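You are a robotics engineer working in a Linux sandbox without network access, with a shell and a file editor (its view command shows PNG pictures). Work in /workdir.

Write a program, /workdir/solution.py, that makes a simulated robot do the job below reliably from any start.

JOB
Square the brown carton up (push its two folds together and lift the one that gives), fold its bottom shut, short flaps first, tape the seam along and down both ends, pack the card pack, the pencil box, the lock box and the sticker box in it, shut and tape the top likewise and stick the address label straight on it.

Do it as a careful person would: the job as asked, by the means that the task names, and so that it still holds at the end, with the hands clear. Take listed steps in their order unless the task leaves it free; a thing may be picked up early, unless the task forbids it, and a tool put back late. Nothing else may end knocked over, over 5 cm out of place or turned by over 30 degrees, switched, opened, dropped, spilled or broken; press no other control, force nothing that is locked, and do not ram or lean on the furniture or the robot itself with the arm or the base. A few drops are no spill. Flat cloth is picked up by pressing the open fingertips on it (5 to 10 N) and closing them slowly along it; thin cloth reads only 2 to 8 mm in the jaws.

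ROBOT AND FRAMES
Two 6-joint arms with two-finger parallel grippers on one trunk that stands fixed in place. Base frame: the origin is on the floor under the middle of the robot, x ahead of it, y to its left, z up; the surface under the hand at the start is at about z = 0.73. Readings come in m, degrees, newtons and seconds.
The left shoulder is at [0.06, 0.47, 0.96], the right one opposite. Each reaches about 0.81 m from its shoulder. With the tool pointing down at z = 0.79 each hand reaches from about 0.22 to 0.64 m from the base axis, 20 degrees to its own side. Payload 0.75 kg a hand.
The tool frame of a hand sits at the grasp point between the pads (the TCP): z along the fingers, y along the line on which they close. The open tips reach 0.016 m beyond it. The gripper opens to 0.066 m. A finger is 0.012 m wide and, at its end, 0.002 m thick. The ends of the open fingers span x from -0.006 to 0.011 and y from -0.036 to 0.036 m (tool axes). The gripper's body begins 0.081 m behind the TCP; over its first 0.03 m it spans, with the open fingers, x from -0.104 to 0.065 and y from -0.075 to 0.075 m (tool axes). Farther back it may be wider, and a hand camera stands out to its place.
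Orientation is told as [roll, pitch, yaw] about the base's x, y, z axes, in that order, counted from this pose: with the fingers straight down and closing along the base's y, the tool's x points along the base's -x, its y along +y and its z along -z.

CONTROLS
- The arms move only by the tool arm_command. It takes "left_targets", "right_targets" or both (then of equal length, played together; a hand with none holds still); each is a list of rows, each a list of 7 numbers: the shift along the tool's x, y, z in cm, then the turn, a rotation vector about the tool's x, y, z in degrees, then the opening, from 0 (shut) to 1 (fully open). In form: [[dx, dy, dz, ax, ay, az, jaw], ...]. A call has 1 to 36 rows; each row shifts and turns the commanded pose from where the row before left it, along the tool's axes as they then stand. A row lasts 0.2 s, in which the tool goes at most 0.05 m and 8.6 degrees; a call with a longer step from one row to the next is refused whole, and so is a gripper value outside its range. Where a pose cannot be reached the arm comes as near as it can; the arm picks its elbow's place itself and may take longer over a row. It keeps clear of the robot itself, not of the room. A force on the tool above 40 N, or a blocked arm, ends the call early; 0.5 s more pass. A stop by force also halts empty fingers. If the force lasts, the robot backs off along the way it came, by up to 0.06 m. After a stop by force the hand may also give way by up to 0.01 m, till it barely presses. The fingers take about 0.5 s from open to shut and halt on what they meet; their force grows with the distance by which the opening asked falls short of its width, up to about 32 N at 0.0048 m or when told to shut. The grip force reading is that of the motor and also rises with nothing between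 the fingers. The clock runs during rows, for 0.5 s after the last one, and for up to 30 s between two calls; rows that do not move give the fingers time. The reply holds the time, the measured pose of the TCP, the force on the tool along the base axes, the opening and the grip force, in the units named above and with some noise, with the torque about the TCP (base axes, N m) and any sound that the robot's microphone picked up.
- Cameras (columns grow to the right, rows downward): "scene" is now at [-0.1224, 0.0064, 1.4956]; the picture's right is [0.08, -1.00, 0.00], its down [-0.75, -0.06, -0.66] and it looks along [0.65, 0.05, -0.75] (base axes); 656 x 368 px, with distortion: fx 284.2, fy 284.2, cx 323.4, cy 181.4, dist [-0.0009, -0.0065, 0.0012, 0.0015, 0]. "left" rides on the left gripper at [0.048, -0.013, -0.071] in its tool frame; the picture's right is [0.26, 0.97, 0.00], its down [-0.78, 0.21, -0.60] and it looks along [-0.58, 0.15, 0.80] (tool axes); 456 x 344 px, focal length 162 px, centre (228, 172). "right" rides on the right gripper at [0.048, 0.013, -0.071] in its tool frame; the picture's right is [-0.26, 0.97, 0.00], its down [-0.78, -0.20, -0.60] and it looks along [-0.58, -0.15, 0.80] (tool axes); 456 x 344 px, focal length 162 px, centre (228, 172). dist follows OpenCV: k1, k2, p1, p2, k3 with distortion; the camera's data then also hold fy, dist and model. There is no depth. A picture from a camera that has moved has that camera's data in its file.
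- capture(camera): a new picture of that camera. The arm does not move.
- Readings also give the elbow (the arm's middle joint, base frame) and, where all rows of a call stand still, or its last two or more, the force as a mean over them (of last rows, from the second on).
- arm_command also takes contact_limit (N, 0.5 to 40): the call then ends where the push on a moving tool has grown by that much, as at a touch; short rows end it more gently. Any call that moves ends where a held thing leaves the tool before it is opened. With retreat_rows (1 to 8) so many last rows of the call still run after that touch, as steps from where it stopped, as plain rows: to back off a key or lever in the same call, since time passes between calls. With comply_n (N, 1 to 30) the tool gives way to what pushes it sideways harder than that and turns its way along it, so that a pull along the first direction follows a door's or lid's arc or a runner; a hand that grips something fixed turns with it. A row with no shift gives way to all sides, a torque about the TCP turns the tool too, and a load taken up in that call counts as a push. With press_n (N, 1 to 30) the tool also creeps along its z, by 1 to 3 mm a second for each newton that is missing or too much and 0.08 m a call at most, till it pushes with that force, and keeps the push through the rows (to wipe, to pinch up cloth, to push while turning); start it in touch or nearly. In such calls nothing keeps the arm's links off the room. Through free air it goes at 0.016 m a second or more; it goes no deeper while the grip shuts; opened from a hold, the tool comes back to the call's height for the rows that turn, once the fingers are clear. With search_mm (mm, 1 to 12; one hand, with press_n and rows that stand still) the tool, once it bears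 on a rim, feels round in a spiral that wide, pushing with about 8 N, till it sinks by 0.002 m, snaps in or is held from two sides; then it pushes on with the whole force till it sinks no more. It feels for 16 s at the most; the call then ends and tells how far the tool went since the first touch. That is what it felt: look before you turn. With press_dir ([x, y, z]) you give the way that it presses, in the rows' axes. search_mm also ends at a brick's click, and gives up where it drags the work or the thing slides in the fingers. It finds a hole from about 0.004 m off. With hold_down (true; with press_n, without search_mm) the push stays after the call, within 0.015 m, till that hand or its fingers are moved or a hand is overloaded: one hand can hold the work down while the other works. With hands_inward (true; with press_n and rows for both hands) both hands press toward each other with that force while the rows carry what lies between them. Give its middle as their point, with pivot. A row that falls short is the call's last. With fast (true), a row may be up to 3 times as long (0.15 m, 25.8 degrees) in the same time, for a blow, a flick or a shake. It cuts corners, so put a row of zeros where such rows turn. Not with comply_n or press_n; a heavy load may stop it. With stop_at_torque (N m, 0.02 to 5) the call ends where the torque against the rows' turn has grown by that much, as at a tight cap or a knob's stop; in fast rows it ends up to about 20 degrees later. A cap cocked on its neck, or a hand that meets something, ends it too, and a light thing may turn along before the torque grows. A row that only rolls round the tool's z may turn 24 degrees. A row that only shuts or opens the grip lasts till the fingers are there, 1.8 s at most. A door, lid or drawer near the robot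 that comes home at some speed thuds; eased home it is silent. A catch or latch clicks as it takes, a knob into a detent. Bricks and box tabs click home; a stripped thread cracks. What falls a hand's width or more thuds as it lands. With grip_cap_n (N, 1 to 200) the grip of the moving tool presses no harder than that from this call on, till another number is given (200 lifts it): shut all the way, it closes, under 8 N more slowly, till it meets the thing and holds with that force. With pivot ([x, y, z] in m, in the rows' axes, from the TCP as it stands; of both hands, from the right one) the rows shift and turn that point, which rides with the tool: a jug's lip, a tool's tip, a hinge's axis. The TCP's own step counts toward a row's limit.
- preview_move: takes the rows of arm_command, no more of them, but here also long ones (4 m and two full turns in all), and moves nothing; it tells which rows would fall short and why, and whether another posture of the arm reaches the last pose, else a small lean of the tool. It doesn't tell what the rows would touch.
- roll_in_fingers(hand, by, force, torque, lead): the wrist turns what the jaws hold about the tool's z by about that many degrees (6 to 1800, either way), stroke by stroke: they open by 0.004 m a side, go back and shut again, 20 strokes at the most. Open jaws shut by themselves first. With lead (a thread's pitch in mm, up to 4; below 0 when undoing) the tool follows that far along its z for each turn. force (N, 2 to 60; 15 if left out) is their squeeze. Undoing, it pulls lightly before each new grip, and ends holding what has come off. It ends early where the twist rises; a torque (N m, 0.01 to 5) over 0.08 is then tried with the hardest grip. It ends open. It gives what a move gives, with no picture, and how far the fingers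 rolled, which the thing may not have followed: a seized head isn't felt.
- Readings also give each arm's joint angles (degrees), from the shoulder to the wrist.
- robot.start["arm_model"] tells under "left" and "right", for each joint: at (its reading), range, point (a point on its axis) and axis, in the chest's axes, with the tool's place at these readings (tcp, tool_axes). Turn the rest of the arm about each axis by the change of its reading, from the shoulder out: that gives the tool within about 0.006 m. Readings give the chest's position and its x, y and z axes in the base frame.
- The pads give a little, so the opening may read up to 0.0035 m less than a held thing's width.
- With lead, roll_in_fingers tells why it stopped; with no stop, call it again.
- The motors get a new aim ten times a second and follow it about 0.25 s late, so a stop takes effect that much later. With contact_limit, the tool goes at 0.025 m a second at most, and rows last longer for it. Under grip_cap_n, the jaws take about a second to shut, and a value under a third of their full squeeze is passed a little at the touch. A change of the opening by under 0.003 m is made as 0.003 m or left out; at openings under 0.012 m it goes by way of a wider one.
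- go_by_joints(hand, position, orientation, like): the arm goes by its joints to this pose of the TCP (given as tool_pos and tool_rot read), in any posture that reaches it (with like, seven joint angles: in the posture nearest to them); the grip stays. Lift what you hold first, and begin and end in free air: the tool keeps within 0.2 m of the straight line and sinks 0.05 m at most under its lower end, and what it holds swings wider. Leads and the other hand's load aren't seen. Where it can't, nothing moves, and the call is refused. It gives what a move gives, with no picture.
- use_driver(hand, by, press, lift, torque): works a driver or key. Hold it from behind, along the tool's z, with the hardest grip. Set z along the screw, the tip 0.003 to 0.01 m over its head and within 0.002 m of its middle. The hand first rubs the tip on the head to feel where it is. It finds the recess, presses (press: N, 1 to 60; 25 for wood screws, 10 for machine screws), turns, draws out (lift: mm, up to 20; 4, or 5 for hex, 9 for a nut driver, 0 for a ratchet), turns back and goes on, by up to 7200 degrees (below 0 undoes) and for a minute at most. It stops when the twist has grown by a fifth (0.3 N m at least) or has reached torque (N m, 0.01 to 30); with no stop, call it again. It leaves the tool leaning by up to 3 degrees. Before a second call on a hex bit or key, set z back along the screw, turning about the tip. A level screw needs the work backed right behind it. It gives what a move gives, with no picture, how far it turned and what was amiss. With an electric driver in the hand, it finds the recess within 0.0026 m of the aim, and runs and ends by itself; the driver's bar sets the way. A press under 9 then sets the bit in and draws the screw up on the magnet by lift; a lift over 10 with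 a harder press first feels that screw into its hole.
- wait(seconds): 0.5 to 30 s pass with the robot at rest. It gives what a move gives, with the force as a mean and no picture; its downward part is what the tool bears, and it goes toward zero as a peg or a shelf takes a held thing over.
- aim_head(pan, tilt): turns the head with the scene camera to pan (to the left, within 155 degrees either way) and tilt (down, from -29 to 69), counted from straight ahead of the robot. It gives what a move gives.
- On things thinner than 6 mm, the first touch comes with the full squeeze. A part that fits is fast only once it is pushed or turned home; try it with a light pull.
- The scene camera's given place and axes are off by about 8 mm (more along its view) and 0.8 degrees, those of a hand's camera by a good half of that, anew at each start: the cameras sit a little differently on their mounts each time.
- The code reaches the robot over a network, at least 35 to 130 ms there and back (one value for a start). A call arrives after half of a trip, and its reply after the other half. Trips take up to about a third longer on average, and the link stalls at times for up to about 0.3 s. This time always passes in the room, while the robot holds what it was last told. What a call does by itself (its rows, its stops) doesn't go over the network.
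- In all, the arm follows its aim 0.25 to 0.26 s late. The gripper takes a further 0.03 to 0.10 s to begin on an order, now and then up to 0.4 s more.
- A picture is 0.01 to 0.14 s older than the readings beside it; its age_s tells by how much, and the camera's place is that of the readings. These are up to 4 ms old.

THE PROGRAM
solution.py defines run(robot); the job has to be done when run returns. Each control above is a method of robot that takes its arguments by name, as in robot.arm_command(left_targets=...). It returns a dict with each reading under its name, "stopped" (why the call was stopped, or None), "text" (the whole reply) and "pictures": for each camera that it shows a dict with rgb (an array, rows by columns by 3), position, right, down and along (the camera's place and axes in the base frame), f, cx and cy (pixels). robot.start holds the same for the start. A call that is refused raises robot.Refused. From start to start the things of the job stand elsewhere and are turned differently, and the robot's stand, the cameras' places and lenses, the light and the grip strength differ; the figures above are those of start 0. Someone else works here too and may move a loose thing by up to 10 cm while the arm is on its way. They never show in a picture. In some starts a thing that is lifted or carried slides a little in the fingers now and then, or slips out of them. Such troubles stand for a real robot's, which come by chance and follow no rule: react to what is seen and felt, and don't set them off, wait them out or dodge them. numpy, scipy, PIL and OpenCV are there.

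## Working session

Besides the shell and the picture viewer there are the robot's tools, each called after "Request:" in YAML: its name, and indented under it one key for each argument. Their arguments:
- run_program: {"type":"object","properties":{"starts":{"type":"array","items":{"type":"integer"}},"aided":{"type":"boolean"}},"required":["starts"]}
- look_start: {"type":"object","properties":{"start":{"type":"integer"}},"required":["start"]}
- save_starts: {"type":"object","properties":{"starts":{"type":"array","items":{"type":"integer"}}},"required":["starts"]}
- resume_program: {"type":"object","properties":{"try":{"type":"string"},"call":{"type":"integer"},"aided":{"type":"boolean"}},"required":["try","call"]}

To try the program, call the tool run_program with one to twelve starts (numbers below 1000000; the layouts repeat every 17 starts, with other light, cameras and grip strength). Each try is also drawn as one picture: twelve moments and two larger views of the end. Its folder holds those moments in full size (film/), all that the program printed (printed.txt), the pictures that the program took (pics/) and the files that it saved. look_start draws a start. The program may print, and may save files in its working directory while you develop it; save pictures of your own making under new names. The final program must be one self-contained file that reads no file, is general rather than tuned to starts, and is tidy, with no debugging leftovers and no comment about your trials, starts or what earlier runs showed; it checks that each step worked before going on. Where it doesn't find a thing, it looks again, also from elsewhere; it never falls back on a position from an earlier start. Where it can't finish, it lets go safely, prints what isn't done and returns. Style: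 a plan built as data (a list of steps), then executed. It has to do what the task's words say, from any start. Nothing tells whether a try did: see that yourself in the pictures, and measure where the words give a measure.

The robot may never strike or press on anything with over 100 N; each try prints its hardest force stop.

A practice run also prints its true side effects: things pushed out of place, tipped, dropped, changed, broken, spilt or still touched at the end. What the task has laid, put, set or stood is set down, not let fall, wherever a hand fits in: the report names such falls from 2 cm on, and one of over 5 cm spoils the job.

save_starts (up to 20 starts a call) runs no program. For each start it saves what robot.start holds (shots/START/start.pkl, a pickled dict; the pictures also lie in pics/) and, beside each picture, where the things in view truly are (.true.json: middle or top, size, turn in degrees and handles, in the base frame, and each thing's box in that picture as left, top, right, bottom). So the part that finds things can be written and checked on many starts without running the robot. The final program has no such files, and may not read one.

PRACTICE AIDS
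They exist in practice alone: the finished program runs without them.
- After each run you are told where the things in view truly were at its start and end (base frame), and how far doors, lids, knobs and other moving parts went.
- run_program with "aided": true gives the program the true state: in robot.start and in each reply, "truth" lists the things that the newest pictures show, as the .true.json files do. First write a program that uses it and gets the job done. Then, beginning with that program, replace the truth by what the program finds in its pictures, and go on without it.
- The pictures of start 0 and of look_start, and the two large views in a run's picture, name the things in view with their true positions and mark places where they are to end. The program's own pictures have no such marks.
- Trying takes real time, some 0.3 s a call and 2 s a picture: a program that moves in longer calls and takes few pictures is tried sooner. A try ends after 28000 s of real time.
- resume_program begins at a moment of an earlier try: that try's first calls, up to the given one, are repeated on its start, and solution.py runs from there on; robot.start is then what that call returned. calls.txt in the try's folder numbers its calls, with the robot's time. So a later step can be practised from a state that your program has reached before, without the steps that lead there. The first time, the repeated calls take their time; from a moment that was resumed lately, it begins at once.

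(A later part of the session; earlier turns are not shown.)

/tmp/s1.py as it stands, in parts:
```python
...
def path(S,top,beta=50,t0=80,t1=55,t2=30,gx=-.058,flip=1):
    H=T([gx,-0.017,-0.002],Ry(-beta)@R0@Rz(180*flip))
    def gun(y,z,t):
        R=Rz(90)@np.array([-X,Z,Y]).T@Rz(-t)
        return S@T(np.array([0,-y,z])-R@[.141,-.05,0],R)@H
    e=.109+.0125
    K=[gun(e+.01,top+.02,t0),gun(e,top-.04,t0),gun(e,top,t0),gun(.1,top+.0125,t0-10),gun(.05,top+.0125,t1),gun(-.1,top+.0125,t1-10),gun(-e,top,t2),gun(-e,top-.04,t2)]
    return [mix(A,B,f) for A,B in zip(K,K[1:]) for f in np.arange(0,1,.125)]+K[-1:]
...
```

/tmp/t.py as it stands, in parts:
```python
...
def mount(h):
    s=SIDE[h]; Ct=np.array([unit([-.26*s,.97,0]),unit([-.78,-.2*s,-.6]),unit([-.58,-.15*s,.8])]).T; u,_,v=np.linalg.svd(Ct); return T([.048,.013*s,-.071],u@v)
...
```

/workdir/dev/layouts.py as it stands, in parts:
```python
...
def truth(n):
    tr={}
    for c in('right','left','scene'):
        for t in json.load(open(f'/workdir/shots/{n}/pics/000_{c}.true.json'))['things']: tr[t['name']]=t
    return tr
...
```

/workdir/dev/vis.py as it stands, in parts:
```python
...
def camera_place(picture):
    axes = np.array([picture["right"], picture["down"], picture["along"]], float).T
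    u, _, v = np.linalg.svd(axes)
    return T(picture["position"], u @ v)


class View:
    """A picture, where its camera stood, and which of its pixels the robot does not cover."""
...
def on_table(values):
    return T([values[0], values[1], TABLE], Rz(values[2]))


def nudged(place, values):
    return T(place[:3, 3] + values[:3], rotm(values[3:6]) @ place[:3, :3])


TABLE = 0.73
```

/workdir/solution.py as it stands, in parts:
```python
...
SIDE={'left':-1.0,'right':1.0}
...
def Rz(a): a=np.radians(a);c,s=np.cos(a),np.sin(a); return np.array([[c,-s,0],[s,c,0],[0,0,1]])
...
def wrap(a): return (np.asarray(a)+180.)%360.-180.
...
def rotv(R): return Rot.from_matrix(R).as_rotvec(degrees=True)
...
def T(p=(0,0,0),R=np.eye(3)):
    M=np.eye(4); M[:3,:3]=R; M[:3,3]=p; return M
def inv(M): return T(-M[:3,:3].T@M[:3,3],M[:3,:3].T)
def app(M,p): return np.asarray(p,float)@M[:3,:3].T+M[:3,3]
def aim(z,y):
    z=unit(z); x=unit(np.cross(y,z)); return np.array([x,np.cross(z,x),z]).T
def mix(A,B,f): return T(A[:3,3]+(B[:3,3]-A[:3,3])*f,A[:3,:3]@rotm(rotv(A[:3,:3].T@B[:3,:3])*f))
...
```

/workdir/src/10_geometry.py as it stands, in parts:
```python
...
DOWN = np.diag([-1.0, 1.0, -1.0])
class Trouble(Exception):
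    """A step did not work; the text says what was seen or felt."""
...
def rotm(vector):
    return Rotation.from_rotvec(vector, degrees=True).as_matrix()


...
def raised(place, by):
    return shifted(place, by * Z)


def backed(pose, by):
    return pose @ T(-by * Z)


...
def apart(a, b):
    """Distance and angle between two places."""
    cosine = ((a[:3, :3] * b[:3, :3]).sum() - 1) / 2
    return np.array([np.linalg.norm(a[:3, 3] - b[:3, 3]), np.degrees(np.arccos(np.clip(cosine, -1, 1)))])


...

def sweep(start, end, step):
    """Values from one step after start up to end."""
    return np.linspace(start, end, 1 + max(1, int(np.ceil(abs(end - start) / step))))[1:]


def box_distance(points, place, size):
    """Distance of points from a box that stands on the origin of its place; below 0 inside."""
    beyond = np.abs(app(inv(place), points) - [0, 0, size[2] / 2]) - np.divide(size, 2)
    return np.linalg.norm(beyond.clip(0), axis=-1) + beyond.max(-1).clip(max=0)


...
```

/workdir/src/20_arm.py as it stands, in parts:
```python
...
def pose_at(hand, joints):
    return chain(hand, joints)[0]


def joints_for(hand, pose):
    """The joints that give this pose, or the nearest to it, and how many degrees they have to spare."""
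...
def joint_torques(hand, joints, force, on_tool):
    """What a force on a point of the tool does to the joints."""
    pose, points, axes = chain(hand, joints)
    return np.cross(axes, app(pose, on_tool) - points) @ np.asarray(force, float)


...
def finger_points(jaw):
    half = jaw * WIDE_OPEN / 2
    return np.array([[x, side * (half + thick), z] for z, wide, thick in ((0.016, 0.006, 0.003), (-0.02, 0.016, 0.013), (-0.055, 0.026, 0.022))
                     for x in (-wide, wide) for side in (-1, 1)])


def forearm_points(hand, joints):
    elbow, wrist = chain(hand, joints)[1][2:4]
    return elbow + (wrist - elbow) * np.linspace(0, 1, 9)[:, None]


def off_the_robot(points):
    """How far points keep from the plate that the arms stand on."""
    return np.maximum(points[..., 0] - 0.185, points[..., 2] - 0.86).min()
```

```bash
cd /workdir && sed -e '/^from scipy/d' -e '/^def on_table/,$d' dev/vis.py > src/30_vision.py && cat > src/50_hands.py <<'EOF'
# ---------------------------------------------------------------- moving the hands

REST = {"left": np.array([15.0, -15, 120, 10, 65, 0]), "right": np.array([15.0, -15, 120, 10, 65, 0])}
Load = namedtuple("Load", "weight middle points")
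NO_LOAD = Load(0.0, np.zeros(3), np.zeros((0, 3)))


def rows_between(a, b, step, turn):
    return max(1, int(np.ceil(max(apart(a, b) / (step, turn)) - 1e-6)))


def joint_line(hand, *stations):
    """Poses along straight lines in joint space."""
    poses = []
    for a, b in zip(stations, stations[1:]):
        count = 1 + int(max(np.abs(b - a).max() / 9, *apart(pose_at(hand, a), pose_at(hand, b)) / (0.036, 7.2)))
        poses += [pose_at(hand, a + (b - a) * share) for share in sweep(0, 1, 1 / count)]
    return poses


class Hands:
    """Moves the arms. Poses here are true ones: the joints' offsets and friction are allowed for."""

    def __init__(self, robot):
        self.robot, self.reading, self.heard = robot, robot.start, ""
        self.offsets = {hand: np.zeros(6) for hand in SIDE}
        self.mount = {hand: inv(self.read(hand)) @ camera_place(robot.start["pictures"][hand]) for hand in SIDE}
        self.camera_error = {camera: np.zeros(6) for camera in ("scene", *SIDE)}
        self.sent = {hand: self.read(hand) for hand in SIDE}
        self.aim = dict(self.sent)
        self.jaw = {hand: min(1.0, self.gap(hand) / WIDE_OPEN) for hand in SIDE}
        self.heading = {hand: np.zeros(6) for hand in SIDE}
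        self.trim = {hand: np.zeros(6) for hand in SIDE}
        self.load = {hand: NO_LOAD for hand in SIDE}
        self.room = {}

    # readings

    def read(self, hand):
        turn = Rotation.from_euler("xyz", self.reading[hand + "_tool_rot"], degrees=True).as_matrix()
        return T(self.reading[hand + "_tool_pos"], turn @ DOWN)

    def true(self, hand, read_pose, offsets=None):
        joints, load = joints_for(hand, read_pose)[0], self.load[hand]
        flex = JOINT_FLEX * joint_torques(hand, joints, -load.weight * Z, load.middle)
        return pose_at(hand, joints + flex + (self.offsets[hand] if offsets is None else offsets))

    def at(self, hand):
        return self.true(hand, self.read(hand))

    def tips(self, hand):
        return app(self.at(hand), 0.016 * Z)

    def gap(self, hand):
        return self.reading[hand + "_finger_gap"]

    def moment(self, hand):
        return np.array(self.reading[hand + "_moment"])

    def call(self, control, **arguments):
        reply = getattr(self.robot, control)(**arguments)
        if "left_tool_pos" in reply:
            self.reading = reply
        self.heard += " " + str(reply.get("heard", ""))
        return reply

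    # pictures

    def camera(self, name, told, error=None, offsets=None):
        """Where a camera truly is when it is told to be there."""
        error = self.camera_error[name] if error is None else error
        if name == "scene":
            return nudged(told, error)
        return self.true(name, told @ inv(self.mount[name]), offsets) @ nudged(self.mount[name], error)

    def view(self, name):
        picture = self.call("capture", camera=name)["pictures"][name]
        view = View(picture, self.camera(name, camera_place(picture)))
        view.name, view.told = name, camera_place(picture)
        return view

    # moves

    def anchor(self, hand):
        """Makes the robot's commanded pose a known one."""
        angles = Rotation.from_matrix(self.read(hand)[:3, :3] @ DOWN).as_euler("xyz", degrees=True)
        self.sent[hand], self.aim[hand] = self.read(hand), self.at(hand)
        self.call("go_by_joints", hand=hand, position=self.read(hand)[:3, 3].tolist(), orientation=angles.tolist())

    def orders(self, hand, poses):
        """The poses to command so that the hand truly follows these."""
        before, heading, load, out = joints_for(hand, self.aim[hand])[0], self.heading[hand], self.load[hand], []
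        for pose in poses:
            joints, spare = joints_for(hand, pose)
            if spare < -6:
                raise Trouble(f"the {hand} arm cannot reach {pose[:3, 3].round(3)} that way")
            heading = np.clip(heading + (joints - before) / 0.3, -1, 1)
            bearing = (JOINT_GIVE + JOINT_FLEX) * joint_torques(hand, joints, load.weight * Z, load.middle)
            extra = JOINT_LAG * heading - JOINT_SAG + bearing + self.trim[hand] - self.offsets[hand]
            out.append(pose_at(hand, joints + extra))
            before = joints
        self.heading[hand] = heading
        return out

    def play(self, paths, jaws=None, **options):
        """Runs one pose a row for each hand; a jaw is one value or one a row. False if a force stopped it."""
        count = max(map(len, paths.values()))
        padded = lambda values: list(values) + [values[-1]] * (count - len(values))
        jaws = {hand: padded(np.atleast_1d((jaws or {}).get(hand, self.jaw[hand]))) for hand in paths}
        orders = {hand: self.orders(hand, padded(poses)) for hand, poses in paths.items()}
        done = 0
        while done < count:
            rows, last, source = {hand: [] for hand in paths}, dict(self.sent), []
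            for k in range(done, count):
                parts = max(rows_between(last[hand], orders[hand][k], 0.049, 8.5) for hand in paths)
                if source and len(source) + parts > 36:
                    break
                for hand in paths:
                    start = last[hand]
                    for share in sweep(0, 1, 1 / parts + 1e-9):
                        pose = mix(start, orders[hand][k], share)
                        change, last[hand] = inv(last[hand]) @ pose, pose
                        rows[hand].append([*map(float, change[:3, 3] * 100), *map(float, rotv(change[:3, :3])), float(jaws[hand][k])])
                source += [k] * parts
            reply = self.call("arm_command", **{hand + "_targets": rows[hand] for hand in paths}, **options)
            self.sent, done = last, source[-1] + 1
            self.jaw.update({hand: jaws[hand][done - 1] for hand in paths})
            short = [key.split()[0] for key in reply if "out of reach" in key]
            for hand in paths if reply["stopped"] else short:
                self.sent[hand], self.aim[hand] = self.read(hand), self.at(hand)
            if short:
                raise Trouble(f"the {short[0]} arm fell short of its aim")
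            if reply["stopped"] and "held thing left" not in reply["stopped"]:
                return False
            if reply["stopped"]:
                done = source[int(reply["stopped"].split("row ")[1].split()[0].strip(":")) - 1]
        self.aim.update({hand: poses[-1] for hand, poses in paths.items()})
        return True

    def move(self, ways, jaws=None, step=0.035, turn=7.0, hold=0, **options):
        """Straight lines through the poses; the hands keep in step from pose to pose."""
        ways = {hand: [way] if isinstance(way, np.ndarray) else list(way) for hand, way in ways.items()}
        paths = {hand: [self.aim[hand]] for hand in ways}
        for k in range(max(map(len, ways.values()))):
            goals = {hand: way[min(k, len(way) - 1)] for hand, way in ways.items()}
            count = max(rows_between(paths[hand][-1], goal, step, turn) for hand, goal in goals.items())
            for hand, goal in goals.items():
                start = paths[hand][-1]
                paths[hand] += [mix(start, goal, share) for share in sweep(0, 1, 1 / count + 1e-9)]
        if not self.play({hand: path[1:] + path[-1:] * hold for hand, path in paths.items()}, jaws, **options):
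            raise Trouble("a move was stopped by a force")

    def grip(self, jaws, force=200):
        rows = 3 if force > 30 else 6
        self.play({hand: [self.aim[hand]] * rows for hand in jaws}, jaws, grip_cap_n=force)

    def settle(self, *hands, within=0.002):
        """Takes out what the hands still miss their aim by; for hands in free air."""
        for _ in range(2):
            off = [hand for hand in hands if np.linalg.norm(self.tips(hand) - app(self.aim[hand], 0.016 * Z)) > within]
            for hand in off:
                miss = joints_for(hand, self.aim[hand])[0] - joints_for(hand, self.at(hand))[0]
                self.heading[hand] = np.where(np.abs(miss) > 0.15, np.sign(miss), self.heading[hand])
                self.trim[hand] = np.clip(self.trim[hand] + miss * (np.abs(miss) > 0.15), -3, 3)
            if off:
                self.play({hand: [self.aim[hand]] for hand in off})

    # free ways

    def points(self, hand, pose, jaw=None):
        shape = [HAND_BODY, finger_points(self.jaw[hand] if jaw is None else jaw), self.load[hand].points]
        return app(pose, np.vstack(shape))

    def clearance(self, hand, poses, jaw=None, ignore=(), other=None):
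        """The least room along the poses: from the table, the robot, the things on the table and the other hand."""
        solved = [joints_for(hand, pose) for pose in poses]
        own = np.vstack([self.points(hand, pose, jaw) for pose in poses])
        arm = np.vstack([forearm_points(hand, joints) for joints, _ in solved])
        room = [min(spare for _, spare in solved) * 0.01 + 0.02, own[:, 2].min() - TABLE + 0.012, off_the_robot(own) + 0.012]
        for name, box in self.room.items():
            if name not in ignore:
                room += [box_distance(own, *box).min(), box_distance(arm, *box).min() - 0.03]
        if other is not None:
            theirs = self.points(OTHER[hand], other)
            their_arm = forearm_points(OTHER[hand], joints_for(OTHER[hand], other)[0])
            room += [cdist(own, theirs).min() - 0.025, cdist(own, their_arm).min() - 0.04, cdist(arm, theirs).min() - 0.04]
        return min(room)

    def route(self, hand, goal, jaw, ignore=(), other=None):
        """The shortest of many ways to the goal that keeps clear of everything known."""
        start = self.aim[hand]
        other = self.aim[OTHER[hand]] if other is None else other
        room = lambda poses: self.clearance(hand, poses, jaw, ignore, other)
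        ends = room([start]), room([goal])
        first, last = joints_for(hand, start)[0], joints_for(hand, goal)[0]
        random = np.random.default_rng(0)
        near = lambda pose, back, up: joints_for(hand, raised(backed(pose, back), up))[0]
        exits = [(0, 0), (0, 0.05), (0.04, 0.02), (0, 0.1), (0.06, 0.08), (0, 0.17)]
        middles = [[], [REST[hand]], [(first + last) / 2 - [12, 12, 0, 0, 0, 0]]]
        middles += [[(first + last) / 2 + random.normal(size=6) * [18, 18, 18, 25, 20, 25]] for _ in range(8)]
        ways = [[first, *([near(start, *a)] if any(a) else []), *middle, *([near(goal, *b)] if any(b) else []), last]
                for a in exits for b in exits for middle in middles]
        ways.sort(key=lambda way: np.abs(np.diff(way, axis=0) * [2, 2, 1.5, 1, 1, 1]).max(1).sum())
        best = (-np.inf, None)
        for way in ways:
            poses = joint_line(hand, *way)
            slack = 0.0
            for pose in poses[::-1]:
                needed = min(0.022, *(end - 0.002 + 0.3 * apart(pose, place)[0] for end, place in zip(ends, (start, goal))))
                slack = min(slack, room([pose]) - needed)
                if slack < best[0]:
                    break
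            if slack >= 0:
                return poses
            if slack > best[0]:
                best = (slack, poses)
        if best[0] < -0.012:
            raise Trouble(f"no free way for the {hand} hand to {goal[:3, 3].round(3)}")
        return best[1]

    def travel(self, goals, jaws=None, ignore=()):
        """Takes the hands through free air to their goals, together where their ways keep apart."""
        jaws = jaws or {}
        wide = {hand: max(self.jaw[hand], jaws.get(hand, 0)) for hand in goals}
        for hand in goals:
            self.trim[hand] = np.zeros(6)
        batches = [{hand: None} for hand in goals]
        if len(goals) == 2:
            paths = {hand: self.route(hand, goal, wide[hand], ignore, goals[OTHER[hand]]) for hand, goal in goals.items()}
            pairs = [[path[min(k, len(path) - 1)] for path in paths.values()] for k in range(max(map(len, paths.values())))]
            if all(cdist(*map(self.points, paths, pair)).min() > 0.05 for pair in pairs):
                batches = [paths]
        for batch in batches:
            paths = {hand: path or self.route(hand, goals[hand], wide[hand], ignore) for hand, path in batch.items()}
            if not self.play(paths, jaws):
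                raise Trouble("a hand met something on its way")

    def rest(self, *hands):
        self.travel({hand: pose_at(hand, REST[hand]) for hand in hands or SIDE})


EOF
cat > dev/wrap.py <<'EOF'


# ======================= dev only
import pickle, time, base64, sys, traceback
np.set_printoptions(precision=3, suppress=True, linewidth=190)
class Log:
    def __init__(s, robot):
        s.robot = robot; s.Refused = robot.Refused; s.start = robot.start; s.t0 = time.time(); s.n = 0; s.truth = {}; s.fresh = {}
        s.items = [('start', {}, s.strip(robot.start))]; s.marks = {}
    def strip(s, r):
        if 'truth' in r: s.fresh = {t['name']: t for t in r['truth']}; s.truth.update(s.fresh)
        r = dict(r); r['pictures'] = {c: {k: v for k, v in p.items() if k != 'rgb'} for c, p in r.get('pictures', {}).items()}
        return r
    def __getattr__(s, n):
        def f(**k):
            r = getattr(s.robot, n)(**k); s.n += 1; s.items.append((n, k, s.strip(r)))
            if r.get('stopped'): print('   STOP', r['stopped'][:110])
            for key in r:
                if 'out of reach' in key: print('   SHORT', key[:12], str(r[key])[:150])
            return r
        return f
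f0 = lambda v: ','.join(f'{x:.0f}' for x in v)
_play = Hands.play
def play(s, paths, jaws=None, **o):
    n = len(s.heard); ok = _play(s, paths, jaws, **o); fr = sys._getframe(1)
    while fr.f_code.co_name in ('move', 'grip', 'settle', 'travel', 'rest', '<lambda>', '<dictcomp>'): last = fr.f_code.co_name; fr = fr.f_back
    print(f"#{LOG.n} {s.reading['t']:.0f}s {fr.f_code.co_name}:{sys._getframe(1).f_code.co_name}", *(f"{h[0]} {f0(s.at(h)[:3,3]*1000)} e {f0((s.at(h)-s.aim[h])[:3,3]*1000)} F {f0(s.reading[h+'_ft_force'])} g {s.gap(h)*1000:.1f} |" for h in paths), s.heard[n:].strip())
    return ok
Hands.play = play
def mark(job, step=None):
    h = job.hands; r = h.robot; h.robot = None
    LOG.marks[LOG.n] = pickle.dumps((job, step, LOG.n, LOG.truth)); h.robot = r
def state(tag=''):
    o = []
    for n, t in LOG.fresh.items():
        if 'now' in t:
            if 'flap' in n and abs(t['now']) < 1.5 or ('back wall' in n or 'right wall' in n) and 'brown carton left wall' in LOG.fresh: continue
            o.append(''.join(w[0] for w in n.split()[2:]).upper() + f"={t['now']:.0f}")
    g = lambda n: np.array(LOG.fresh['brown carton ' + n]['centre'])
    for a, b, turn in (('left wall', 'right wall', -90), ('left top flap', 'right top flap', -90), ('left bottom flap', 'right bottom flap', -90)):
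        if all('brown carton ' + n in LOG.fresh for n in (a, b)):
            d = g(a) - g(b); o.append(f"at {f0((g(a)+g(b))*500)} yaw {wrap(np.degrees(np.arctan2(d[1],d[0]))+turn-45,180)+45:.0f}"); break
    print('   TRUE', tag, ' '.join(sorted(o)))
_run = globals().get('run')
def run(robot):
    global LOG
    LOG = Log(robot)
    try: body(LOG)
    except Exception: traceback.print_exc(file=sys.stdout)
    finally:
        pickle.dump(LOG.items, open('log.pkl', 'wb')); pickle.dump(LOG.marks, open('marks.pkl', 'wb')); print('real', round(time.time() - LOG.t0)); print('\n'.join(['.'] * 12))
EOF
cat > dev/e42.py <<'EOF'
SURVEY = {
    "left": [[24, 35, 78, 44, 73, -144], [65, 3, 101, -18, 59, -38], [51, 0, 144, 159, 20, -13], [40, 46, 41, 23, 99, 10], [13, 30, 98, 66, 69, 91], [64, 1, 114, -19, 29, 163]],
    "right": [[35, 44, 52, 12, 91, -117], [16, 25, 99, 45, 69, -59], [40, -3, 148, 131, 19, -16], [67, -2, 112, -30, 58, -57], [55, 6, 103, -6, 54, 58], [6, 30, 94, 53, 77, 104]]}
def body(robot):
    H=Hands(robot); H.room['all']=(on_table([.45,0,0]),(.56,1.4,.08)); H.room['leaflet']=(on_table([.7,-.2,0]),(.22,.6,.3))
    H.call('aim_head',pan=-6,tilt=50)
    for h in SIDE: H.anchor(h)
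    H.rest(); H.view('scene')
    for k in range(6):
        H.travel({h:pose_at(h,SURVEY[h][k]) for h in SIDE}); H.view('left'); H.view('right')
    H.rest(); H.view('scene'); H.settle('left','right',within=.001)
    H.travel({'right':T([.36,-.45,.95],DOWN@Rz(180))}); H.view('right'); H.settle('right',within=.001)
    H.grip({'left':0,'right':0}); H.view('left'); H.view('right')
EOF
cat > mk.sh <<'EOF'
#!/bin/bash
cd /workdir; cat src/*.py dev/wrap.py "$@" > solution.py; python3 -m py_compile solution.py
EOF
cat dev/fake.py; ./mk.sh dev/e42.py
```

```text
"""dry run of solution.py on a kinematic stand-in: python3 dev/fake.py START"""
import sys,pickle,json,copy,os
ns={}; exec(open('/workdir/solution.py').read(),ns); globals().update({k:v for k,v in ns.items() if not k.startswith('__')})
class Fake:
    class Refused(Exception): pass
    def __init__(s,n):
        s.start=pickle.load(open(f'/workdir/shots/{n}/start.pkl','rb')); tr={}
        for c in('scene','left','right'):
            for t in json.load(open(f'/workdir/shots/{n}/pics/000_{c}.true.json'))['things']: tr[t['name']]=t
        s.start['truth']=list(tr.values()); s.r=copy.copy(s.start); s.r['text']='a: 0'; s.M={h:T(*pose(s.r,h)) for h in SIDE}
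    def arm_command(s,**k):
        s.r=dict(s.r)
        for h in SIDE:
            for row in k.get(h+'_targets',[]):
                assert np.linalg.norm(row[:3])<=5*(3 if k.get('fast') else 1) and np.linalg.norm(row[3:6])<=8.6*(3 if k.get('fast') else 1),row
                s.M[h]=s.M[h]@T(np.array(row[:3])/100,rotm(row[3:6])); q,m=ik(h,s.M[h][:3,3],s.M[h][:3,:3],joints(s.r,h))
                if m<0: print('FAKE unreachable',h,q,m)
                if q is not None: s.r[h+'_joint angles']=list(np.insert(q,2,0))
                s.r[h+'_finger_gap']=round(row[6]*0.0659,4)
            s.r[h+'_tool_pos']=list(s.M[h][:3,3]); s.r[h+'_tool_rot']=list(torpy(s.M[h][:3,:3]))
        s.r['t']=round(s.r['t']+.5+.2*len(k.get('left_targets',k.get('right_targets'))),1); return s.r
    def __getattr__(s,n): return lambda **k: s.r
os.makedirs('/tmp/fake',exist_ok=True); os.chdir('/tmp/fake'); run(Fake(int(sys.argv[1])))
```

```bash
cd /workdir && python3 - <<'EOF'
import re
p='src/50_hands.py'; s=open(p).read()
s=s.replace('sweep(0, 1, 1 / parts + 1e-9)','shares(parts)').replace('sweep(0, 1, 1 / count + 1e-9)','shares(count)').replace('sweep(0, 1, 1 / count)','shares(count)')
open(p,'w').write(s)
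p='src/10_geometry.py'; s=open(p).read()
s=s.replace('''def sweep(start, end, step):''','''def shares(count):
    return np.arange(1, count + 1) / count


def sweep(start, end, step):''').replace("return np.linspace(start, end, 1 + max(1, int(np.ceil(abs(end - start) / step))))[1:]","return start + (end - start) * shares(max(1, int(np.ceil(abs(end - start) / step))))")
open(p,'w').write(s)
EOF
cat > dev/fake.py <<'EOF'
"""dry run of solution.py on a kinematic stand-in: python3 dev/fake.py START"""
import sys,pickle,json,copy,os
exec(open('/workdir/solution.py').read())
class Fake:
    class Refused(Exception): pass
    def __init__(s,n):
        s.start=pickle.load(open(f'/workdir/shots/{n}/start.pkl','rb')); tr={}
        for c in('scene','left','right'):
            for t in json.load(open(f'/workdir/shots/{n}/pics/000_{c}.true.json'))['things']: tr[t['name']]=t
        s.start['truth']=list(tr.values()); s.r=copy.copy(s.start)
        s.M={h:T(s.r[h+'_tool_pos'],Rotation.from_euler('xyz',s.r[h+'_tool_rot'],degrees=True).as_matrix()@DOWN) for h in SIDE}
    def arm_command(s,**k):
        s.r=dict(s.r)
        for h in SIDE:
            assert len(k.get(h+'_targets',[]))<=36
            for row in k.get(h+'_targets',[]):
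                assert np.linalg.norm(row[:3])<=5*(3 if k.get('fast') else 1) and np.linalg.norm(row[3:6])<=8.6*(3 if k.get('fast') else 1),row
                s.M[h]=s.M[h]@T(np.array(row[:3])/100,rotm(row[3:6])); q,m=joints_for(h,s.M[h])
                if m<-2: print('FAKE unreachable',h,q,m)
                s.r[h+'_finger_gap']=round(row[6]*0.0659,4)
            s.r[h+'_tool_pos']=list(s.M[h][:3,3]); s.r[h+'_tool_rot']=list(Rotation.from_matrix(s.M[h][:3,:3]@DOWN).as_euler('xyz',degrees=True))
        s.r['t']=round(s.r['t']+.5+.2*len(k.get('left_targets',k.get('right_targets'))),1); return s.r
    def __getattr__(s,n): return lambda **k: s.r
os.makedirs('/tmp/fake',exist_ok=True); os.chdir('/tmp/fake'); run(Fake(int(sys.argv[1])))
EOF
./mk.sh dev/e42.py; for s in 7 0; do python3 dev/fake.py $s | grep -v '^\.$' | cut -c1-150; done
```

```text
#4 2s body:travel l 346,363,996 e -1,2,2 F -1,1,1 g 65.8 | r 346,-363,996 e -1,-2,2 F 0,1,0 g 65.8 | 
#6 7s body:travel l 461,145,904 e 0,-2,-0 F -1,1,1 g 65.8 | r 467,-132,909 e 0,2,-0 F 0,1,0 g 65.8 | 
#9 10s body:travel l 288,106,1005 e -1,1,4 F -1,1,1 g 65.8 | r 424,-231,893 e 1,-2,3 F 0,1,0 g 65.8 | 
#13 20s body:travel l 292,148,905 e 0,3,2 F -1,1,1 g 65.8 | r 302,-202,889 e -2,-0,2 F 0,1,0 g 65.8 | 
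#17 29s body:travel l 421,66,957 e 0,-1,-1 F -1,1,1 g 65.8 | r 287,-150,987 e 1,3,2 F 0,1,0 g 65.8 | 
#20 34s body:travel l 459,206,905 e 1,2,4 F -1,1,1 g 65.8 | r 326,-124,965 e 3,0,1 F 0,1,0 g 65.8 | 
#23 39s body:travel l 287,74,980 e -2,0,4 F -1,1,1 g 65.8 | r 466,-273,899 e 3,-2,-1 F 0,1,0 g 65.8 | 
#26 43s body:travel l 346,363,996 e -1,2,2 F -1,1,1 g 65.8 | r 346,-361,996 e -1,-1,2 F 0,1,0 g 65.8 | 
#28 44s body:settle l 350,357,993 e 3,-4,-1 F -1,1,1 g 65.8 | r 351,-361,993 e 4,-1,-1 F 0,1,0 g 65.8 | 
#29 45s body:settle l 344,364,995 e -3,4,1 F -1,1,1 g 65.8 | r 343,-360,995 e -4,1,1 F 0,1,0 g 65.8 | 
#30 50s body:travel r 362,-450,950 e 2,-0,0 F 0,1,0 g 65.8 | 
#32 51s body:settle r 357,-452,952 e -3,-2,2 F 0,1,0 g 65.8 | 
#33 52s body:settle r 364,-448,948 e 4,2,-2 F 0,1,0 g 65.8 | 
#34 53s body:grip l 344,364,995 e -3,4,1 F -1,1,1 g 0.0 | r 364,-448,948 e 4,2,-2 F 0,1,0 g 0.0 | 
real 1
#4 2s body:travel l 346,363,996 e -1,2,2 F -0,0,-0 g 65.8 | r 346,-363,996 e -1,-2,2 F 1,1,1 g 65.8 | 
#6 7s body:travel l 461,145,904 e 0,-2,-0 F -0,0,-0 g 65.8 | r 467,-132,909 e 0,2,-0 F 1,1,1 g 65.8 | 
#9 10s body:travel l 288,106,1005 e -1,1,4 F -0,0,-0 g 65.8 | r 424,-231,893 e 1,-2,3 F 1,1,1 g 65.8 | 
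#13 20s body:travel l 292,148,905 e 0,3,2 F -0,0,-0 g 65.8 | r 302,-202,889 e -2,-0,2 F 1,1,1 g 65.8 | 
#17 30s body:travel l 421,66,957 e 0,-1,-1 F -0,0,-0 g 65.8 | r 287,-150,987 e 1,3,2 F 1,1,1 g 65.8 | 
#20 34s body:travel l 459,206,905 e 1,2,4 F -0,0,-0 g 65.8 | r 326,-124,965 e 3,0,1 F 1,1,1 g 65.8 | 
#23 39s body:travel l 287,74,980 e -2,0,4 F -0,0,-0 g 65.8 | r 466,-273,899 e 3,-2,-1 F 1,1,1 g 65.8 | 
#26 44s body:travel l 346,363,996 e -1,2,2 F -0,0,-0 g 65.8 | r 346,-361,996 e -1,-1,2 F 1,1,1 g 65.8 | 
#28 44s body:settle l 350,357,993 e 3,-4,-1 F -0,0,-0 g 65.8 | r 351,-361,993 e 4,-1,-1 F 1,1,1 g 65.8 | 
#29 45s body:settle l 344,364,995 e -3,4,1 F -0,0,-0 g 65.8 | r 343,-360,995 e -4,1,1 F 1,1,1 g 65.8 | 
#30 50s body:travel r 362,-450,950 e 2,-0,0 F 1,1,1 g 65.8 | 
#32 51s body:settle r 357,-452,952 e -3,-2,2 F 1,1,1 g 65.8 | 
#33 52s body:settle r 364,-448,948 e 4,2,-2 F 1,1,1 g 65.8 | 
#34 53s body:grip l 344,364,995 e -3,4,1 F -0,0,-0 g 0.0 | r 364,-448,948 e 4,2,-2 F 1,1,1 g 0.0 | 
real 1
```

Request:
run_program:
  starts: [17,18,19,20,38,22,23,24,25,26,27,28]
  aided: true

```text
start 17: the program ran to its end; ended at 57 s after 32 calls; force stops 0; side effects: none; picture: runs/072_start17/film.png
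truly, at the start (base frame, m): brown carton middle [0.436, -0.027, 0.732], turned -134.0 degrees; card pack middle [0.397, 0.423, 0.742], turned -14.0 degrees; brown carton inside top [0.407, 0.0, 0.808], turned -134.0 degrees; pencil box middle [0.278, 0.277, 0.739], turned 106.0 degrees; lock box middle [0.389, 0.323, 0.746], turned -43.0 degrees; sticker box middle [0.323, 0.151, 0.744], turned -155.0 degrees; address label middle [0.429, 0.184, 0.806], turned -79.0 degrees; brown carton back wall middle [0.333, -0.136, 0.741], turned to 178.0 degrees (shut 90.0, open 0.0); brown carton back bottom flap middle [0.272, -0.078, 0.741], turned to 0.0 degrees (shut 90.0, open 0.0); label feeder middle [0.481, 0.194, 0.767], turned -79.0 degrees; brown carton front bottom flap middle [0.375, 0.031, 0.732], turned to 0.0 degrees (shut 90.0, open 0.0); brown carton left wall middle [0.457, -0.005, 0.738], turned to 2.0 degrees (shut 90.0, open 0.0); brown carton left bottom flap middle [0.399, 0.05, 0.738], turned to 0.0 degrees (shut 90.0, open 0.0); brown carton back top flap middle [0.393, -0.193, 0.741], turned to 0.0 degrees (shut 90.0, open 0.0); brown carton front top flap middle [0.497, -0.085, 0.732], turned to 0.0 degrees (shut 90.0, open 0.0); brown carton left top flap middle [0.515, -0.06, 0.738], turned to 0.0 degrees (shut 90.0, open 0.0)
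truly, at the end (base frame, m): card pack middle [0.397, 0.423, 0.742], turned -14.0 degrees; brown carton inside top [0.407, 0.0, 0.808], turned -134.0 degrees; pencil box middle [0.278, 0.277, 0.739], turned 106.0 degrees; lock box middle [0.389, 0.323, 0.746], turned -43.0 degrees; sticker box middle [0.323, 0.151, 0.744], turned -155.0 degrees; address label middle [0.429, 0.184, 0.806], turned -79.0 degrees; red tape gun middle [0.426, -0.47, 0.759], turned 3.0 degrees; label feeder middle [0.481, 0.194, 0.767], turned -79.0 degrees; brown carton right top flap middle [0.37, -0.212, 0.734], turned to -0.0 degrees (shut 90.0, open 0.0); brown carton back top flap middle [0.393, -0.193, 0.741], turned to 0.0 degrees (shut 90.0, open 0.0); brown carton back wall middle [0.333, -0.136, 0.741], turned to 178.0 degrees (shut 90.0, open 0.0); brown carton left bottom flap middle [0.399, 0.05, 0.738], turned to 0.0 degrees (shut 90.0, open 0.0); brown carton front bottom flap middle [0.375, 0.031, 0.732], turned to 0.0 degrees (shut 90.0, open 0.0); brown carton back bottom flap middle [0.272, -0.078, 0.741], turned to 0.0 degrees (shut 90.0, open 0.0); brown carton front top flap middle [0.497, -0.085, 0.732], turned to 0.0 degrees (shut 90.0, open 0.0)
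truly, parts that move: brown carton back wall turns from 90 (shut) to 0 (open) degrees: 178 at the start, 178 to 178 on the way, 178 at the end; brown carton back bottom flap turns from 90 (shut) to 0 (open) degrees: 0 at the start, 0 to 0 on the way, 0 at the end; brown carton front bottom flap turns from 90 (shut) to 0 (open) degrees: 0 at the start, 0 to 0 on the way, 0 at the end; brown carton left wall turns from 90 (shut) to 0 (open) degrees: 2 at the start, 2 to 2 on the way, 2 at the end; brown carton left bottom flap turns from 90 (shut) to 0 (open) degrees: 0 at the start, 0 to 0 on the way, 0 at the end; brown carton back top flap turns from 90 (shut) to 0 (open) degrees: 0 at the start, 0 to 0 on the way, 0 at the end; brown carton front top flap turns from 90 (shut) to 0 (open) degrees: 0 at the start, 0 to 0 on the way, 0 at the end; brown carton left top flap turns from 90 (shut) to 0 (open) degrees: 0 at the start, 0 to 0 on the way, 0 at the end
#4 6s body:travel l 347,362,988 e -0,1,-5 F 5,-2,1 g 65.9 | r 347,-361,989 e -0,-1,-5 F 4,1,0 g 65.9 | 
#6 10s body:travel l 458,150,895 e -3,4,-10 F -7,3,1 g 65.9 | r 464,-137,899 e -3,-2,-10 F -9,-6,-1 g 65.9 | 
#9 14s body:travel l 288,106,994 e -1,1,-7 F 2,-6,0 g 65.9 | r 420,-232,879 e -3,-3,-11 F 6,2,-2 g 65.9 | 
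#13 24s body:travel l 288,147,899 e -3,2,-4 F 2,-4,-2 g 65.9 | r 301,-205,882 e -3,-3,-5 F 4,2,-3 g 65.9 | 
#17 34s body:travel l 422,72,948 e 2,5,-10 F -9,8,-2 g 65.9 | r 287,-155,978 e 0,-2,-7 F -2,-3,-2 g 65.9 | 
#20 39s body:travel l 456,206,890 e -2,3,-12 F 7,-2,-3 g 65.9 | r 321,-128,957 e -1,-3,-7 F -3,-5,-1 g 65.9 | 
#23 44s body:travel l 286,76,968 e -2,3,-7 F 3,-5,-1 g 65.9 | r 461,-275,891 e -3,-3,-9 F -7,-1,1 g 65.9 | 
#26 49s body:travel l 346,362,990 e -1,1,-3 F 4,-2,1 g 65.9 | r 345,-363,988 e -2,-2,-5 F 4,-0,1 g 65.9 | 
#28 50s body:settle l 345,360,992 e -2,-1,-1 F 0,-1,-3 g 65.9 | r 345,-361,994 e -2,-1,1 F -0,0,-2 g 65.9 | 
#29 51s body:settle l 346,361,994 e -1,1,0 F 0,-0,-3 g 65.9 | r 348,-359,995 e 1,1,2 F -0,-0,-1 g 65.9 | 
#30 56s body:travel r 358,-450,946 e -2,0,-4 F -4,-0,-1 g 65.9 | 
   SHORT right hand o row 1 (row 1: joint 6 at its end (1 is at the shoulder); short by 0.011 m and 2.0 degrees)
Traceback (most recent call last):
  File "solution.py", line 729, in run
    try: body(LOG)
         ~~~~^^^^^
  File "solution.py", line 744, in body
    H.travel({'right':T([.36,-.45,.95],DOWN@Rz(180))}); H.view('right'); H.settle('right',within=.001)
                                                                         ~~~~~~~~^^^^^^^^^^^^^^^^^^^^^
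  File "solution.py", line 606, in settle
    self.play({hand: [self.aim[hand]] for hand in off})
    ~~~~~~~~~^^^^^^^^^^^^^^^^^^^^^^^^^^^^^^^^^^^^^^^^^^
  File "solution.py", line 706, in play
    n = len(s.heard); ok = _play(s, paths, jaws, **o); fr = sys._getframe(1)
                           ~~~~~^^^^^^^^^^^^^^^^^^^^^
  File "solution.py", line 572, in play
    raise Trouble(f"the {short[0]} arm fell short of its aim")
<run_path>.Trouble: the right arm fell short of its aim
real 59
.
.
.
.
.
.
.
.
.
.
.
.

start 18: the program ran to its end; ended at 59 s after 32 calls; force stops 0; side effects: none; picture: runs/072_start18/film.png
truly, at the start (base frame, m): card pack middle [0.416, 0.091, 0.742], turned 20.0 degrees; brown carton inside top [0.45, -0.192, 0.808], turned -76.0 degrees; pencil box middle [0.362, 0.19, 0.739], turned -179.0 degrees; lock box middle [0.307, 0.102, 0.746], turned -22.0 degrees; sticker box middle [0.537, 0.092, 0.744], turned 92.0 degrees; address label middle [0.607, 0.06, 0.806], turned -75.0 degrees; brown carton left bottom flap middle [0.404, -0.172, 0.738], turned to 0.0 degrees (shut 90.0, open 0.0); brown carton front bottom flap middle [0.407, -0.202, 0.732], turned to 0.0 degrees (shut 90.0, open 0.0); brown carton left wall middle [0.482, -0.153, 0.738], turned to 2.0 degrees (shut 90.0, open 0.0); brown carton back bottom flap middle [0.442, -0.348, 0.741], turned to 0.0 degrees (shut 90.0, open 0.0); brown carton left top flap middle [0.559, -0.134, 0.738], turned to 0.0 degrees (shut 90.0, open 0.0); brown carton front top flap middle [0.57, -0.163, 0.732], turned to 0.0 degrees (shut 90.0, open 0.0); brown carton back wall middle [0.524, -0.328, 0.741], turned to 178.0 degrees (shut 90.0, open 0.0); label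 feeder middle [0.659, 0.073, 0.767], turned -75.0 degrees; brown carton back top flap middle [0.605, -0.309, 0.741], turned to 0.0 degrees (shut 90.0, open 0.0)
truly, at the end (base frame, m): brown carton middle [0.489, -0.182, 0.732], turned -76.0 degrees; card pack middle [0.416, 0.091, 0.742], turned 20.0 degrees; brown carton inside top [0.45, -0.192, 0.808], turned -76.0 degrees; pencil box middle [0.362, 0.19, 0.739], turned -179.0 degrees; lock box middle [0.307, 0.102, 0.746], turned -22.0 degrees; sticker box middle [0.537, 0.092, 0.744], turned 92.0 degrees; address label middle [0.607, 0.06, 0.806], turned -75.0 degrees; brown carton back bottom flap middle [0.442, -0.348, 0.741], turned to 0.0 degrees (shut 90.0, open 0.0); red tape gun middle [0.472, -0.613, 0.759], turned -8.0 degrees; brown carton back wall middle [0.524, -0.328, 0.741], turned to 178.0 degrees (shut 90.0, open 0.0); brown carton front bottom flap middle [0.407, -0.202, 0.732], turned to 0.0 degrees (shut 90.0, open 0.0); brown carton back top flap middle [0.605, -0.309, 0.741], turned to 0.0 degrees (shut 90.0, open 0.0); brown carton left bottom flap middle [0.404, -0.172, 0.738], turned to 0.0 degrees (shut 90.0, open 0.0); brown carton left wall middle [0.482, -0.153, 0.738], turned to 2.0 degrees (shut 90.0, open 0.0); brown carton front top flap middle [0.57, -0.163, 0.732], turned to 0.0 degrees (shut 90.0, open 0.0); brown carton left top flap middle [0.559, -0.134, 0.738], turned to 0.0 degrees (shut 90.0, open 0.0)
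truly, parts that move: brown carton left bottom flap turns from 90 (shut) to 0 (open) degrees: 0 at the start, 0 to 0 on the way, 0 at the end; brown carton front bottom flap turns from 90 (shut) to 0 (open) degrees: 0 at the start, 0 to 0 on the way, 0 at the end; brown carton left wall turns from 90 (shut) to 0 (open) degrees: 2 at the start, 2 to 2 on the way, 2 at the end; brown carton back bottom flap turns from 90 (shut) to 0 (open) degrees: 0 at the start, 0 to 0 on the way, 0 at the end; brown carton left top flap turns from 90 (shut) to 0 (open) degrees: 0 at the start, 0 to 0 on the way, 0 at the end; brown carton front top flap turns from 90 (shut) to 0 (open) degrees: 0 at the start, 0 to 0 on the way, 0 at the end; brown carton back wall turns from 90 (shut) to 0 (open) degrees: 178 at the start, 178 to 178 on the way, 178 at the end; brown carton back top flap turns from 90 (shut) to 0 (open) degrees: 0 at the start, 0 to 0 on the way, 0 at the end
#4 5s body:travel l 347,362,991 e 1,2,-3 F 4,-2,1 g 66.0 | r 345,-363,989 e -1,-2,-5 F 5,2,1 g 66.0 | 
#6 10s body:travel l 458,152,895 e -3,5,-10 F -8,4,0 g 66.0 | r 465,-138,898 e -2,-4,-11 F -8,-6,-1 g 66.0 | 
#9 14s body:travel l 289,106,994 e 0,1,-7 F 4,-6,2 g 66.0 | r 420,-231,879 e -3,-2,-11 F 6,2,-3 g 66.0 | 
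#13 24s body:travel l 291,148,899 e -1,3,-4 F 2,-5,-4 g 66.0 | r 302,-205,880 e -2,-4,-6 F 4,1,-3 g 66.0 | 
#17 34s body:travel l 420,70,947 e -1,3,-11 F -10,8,-3 g 66.0 | r 285,-154,978 e -1,-1,-7 F -1,-4,-2 g 66.0 | 
#20 40s body:travel l 456,206,890 e -2,3,-11 F 6,-2,-3 g 66.0 | r 321,-127,957 e -1,-3,-7 F -4,-4,-1 g 66.0 | 
#23 45s body:travel l 287,76,967 e -2,3,-8 F 3,-5,-0 g 66.0 | r 461,-274,891 e -3,-3,-9 F -6,1,-0 g 66.0 | 
#26 50s body:travel l 345,363,990 e -2,2,-4 F 4,-3,1 g 66.0 | r 345,-363,990 e -2,-3,-4 F 5,1,0 g 66.0 | 
#28 51s body:settle l 346,362,993 e -1,1,-0 F -0,2,-2 g 66.0 | r 346,-362,993 e -1,-1,-0 F -1,0,-2 g 66.0 | 
#29 52s body:settle l 348,360,995 e 1,-1,1 F 0,0,-2 g 66.0 | r 349,-360,995 e 2,1,1 F 2,-0,-1 g 66.0 | 
#30 58s body:travel r 358,-450,946 e -2,0,-4 F -5,0,-1 g 66.0 | 
   SHORT right hand o row 1 (row 1: joint 6 at its end (1 is at the shoulder); short by 0.011 m and 3.0 degrees)
Traceback (most recent call last):
  File "solution.py", line 729, in run
    try: body(LOG)
         ~~~~^^^^^
  File "solution.py", line 744, in body
    H.travel({'right':T([.36,-.45,.95],DOWN@Rz(180))}); H.view('right'); H.settle('right',within=.001)
                                                                         ~~~~~~~~^^^^^^^^^^^^^^^^^^^^^
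  File "solution.py", line 606, in settle
    self.play({hand: [self.aim[hand]] for hand in off})
    ~~~~~~~~~^^^^^^^^^^^^^^^^^^^^^^^^^^^^^^^^^^^^^^^^^^
  File "solution.py", line 706, in play
    n = len(s.heard); ok = _play(s, paths, jaws, **o); fr = sys._getframe(1)
                           ~~~~~^^^^^^^^^^^^^^^^^^^^^
  File "solution.py", line 572, in play
    raise Trouble(f"the {short[0]} arm fell short of its aim")
<run_path>.Trouble: the right arm fell short of its aim
real 57
.
.
.
.
.
.
.
.
.
.
.
.

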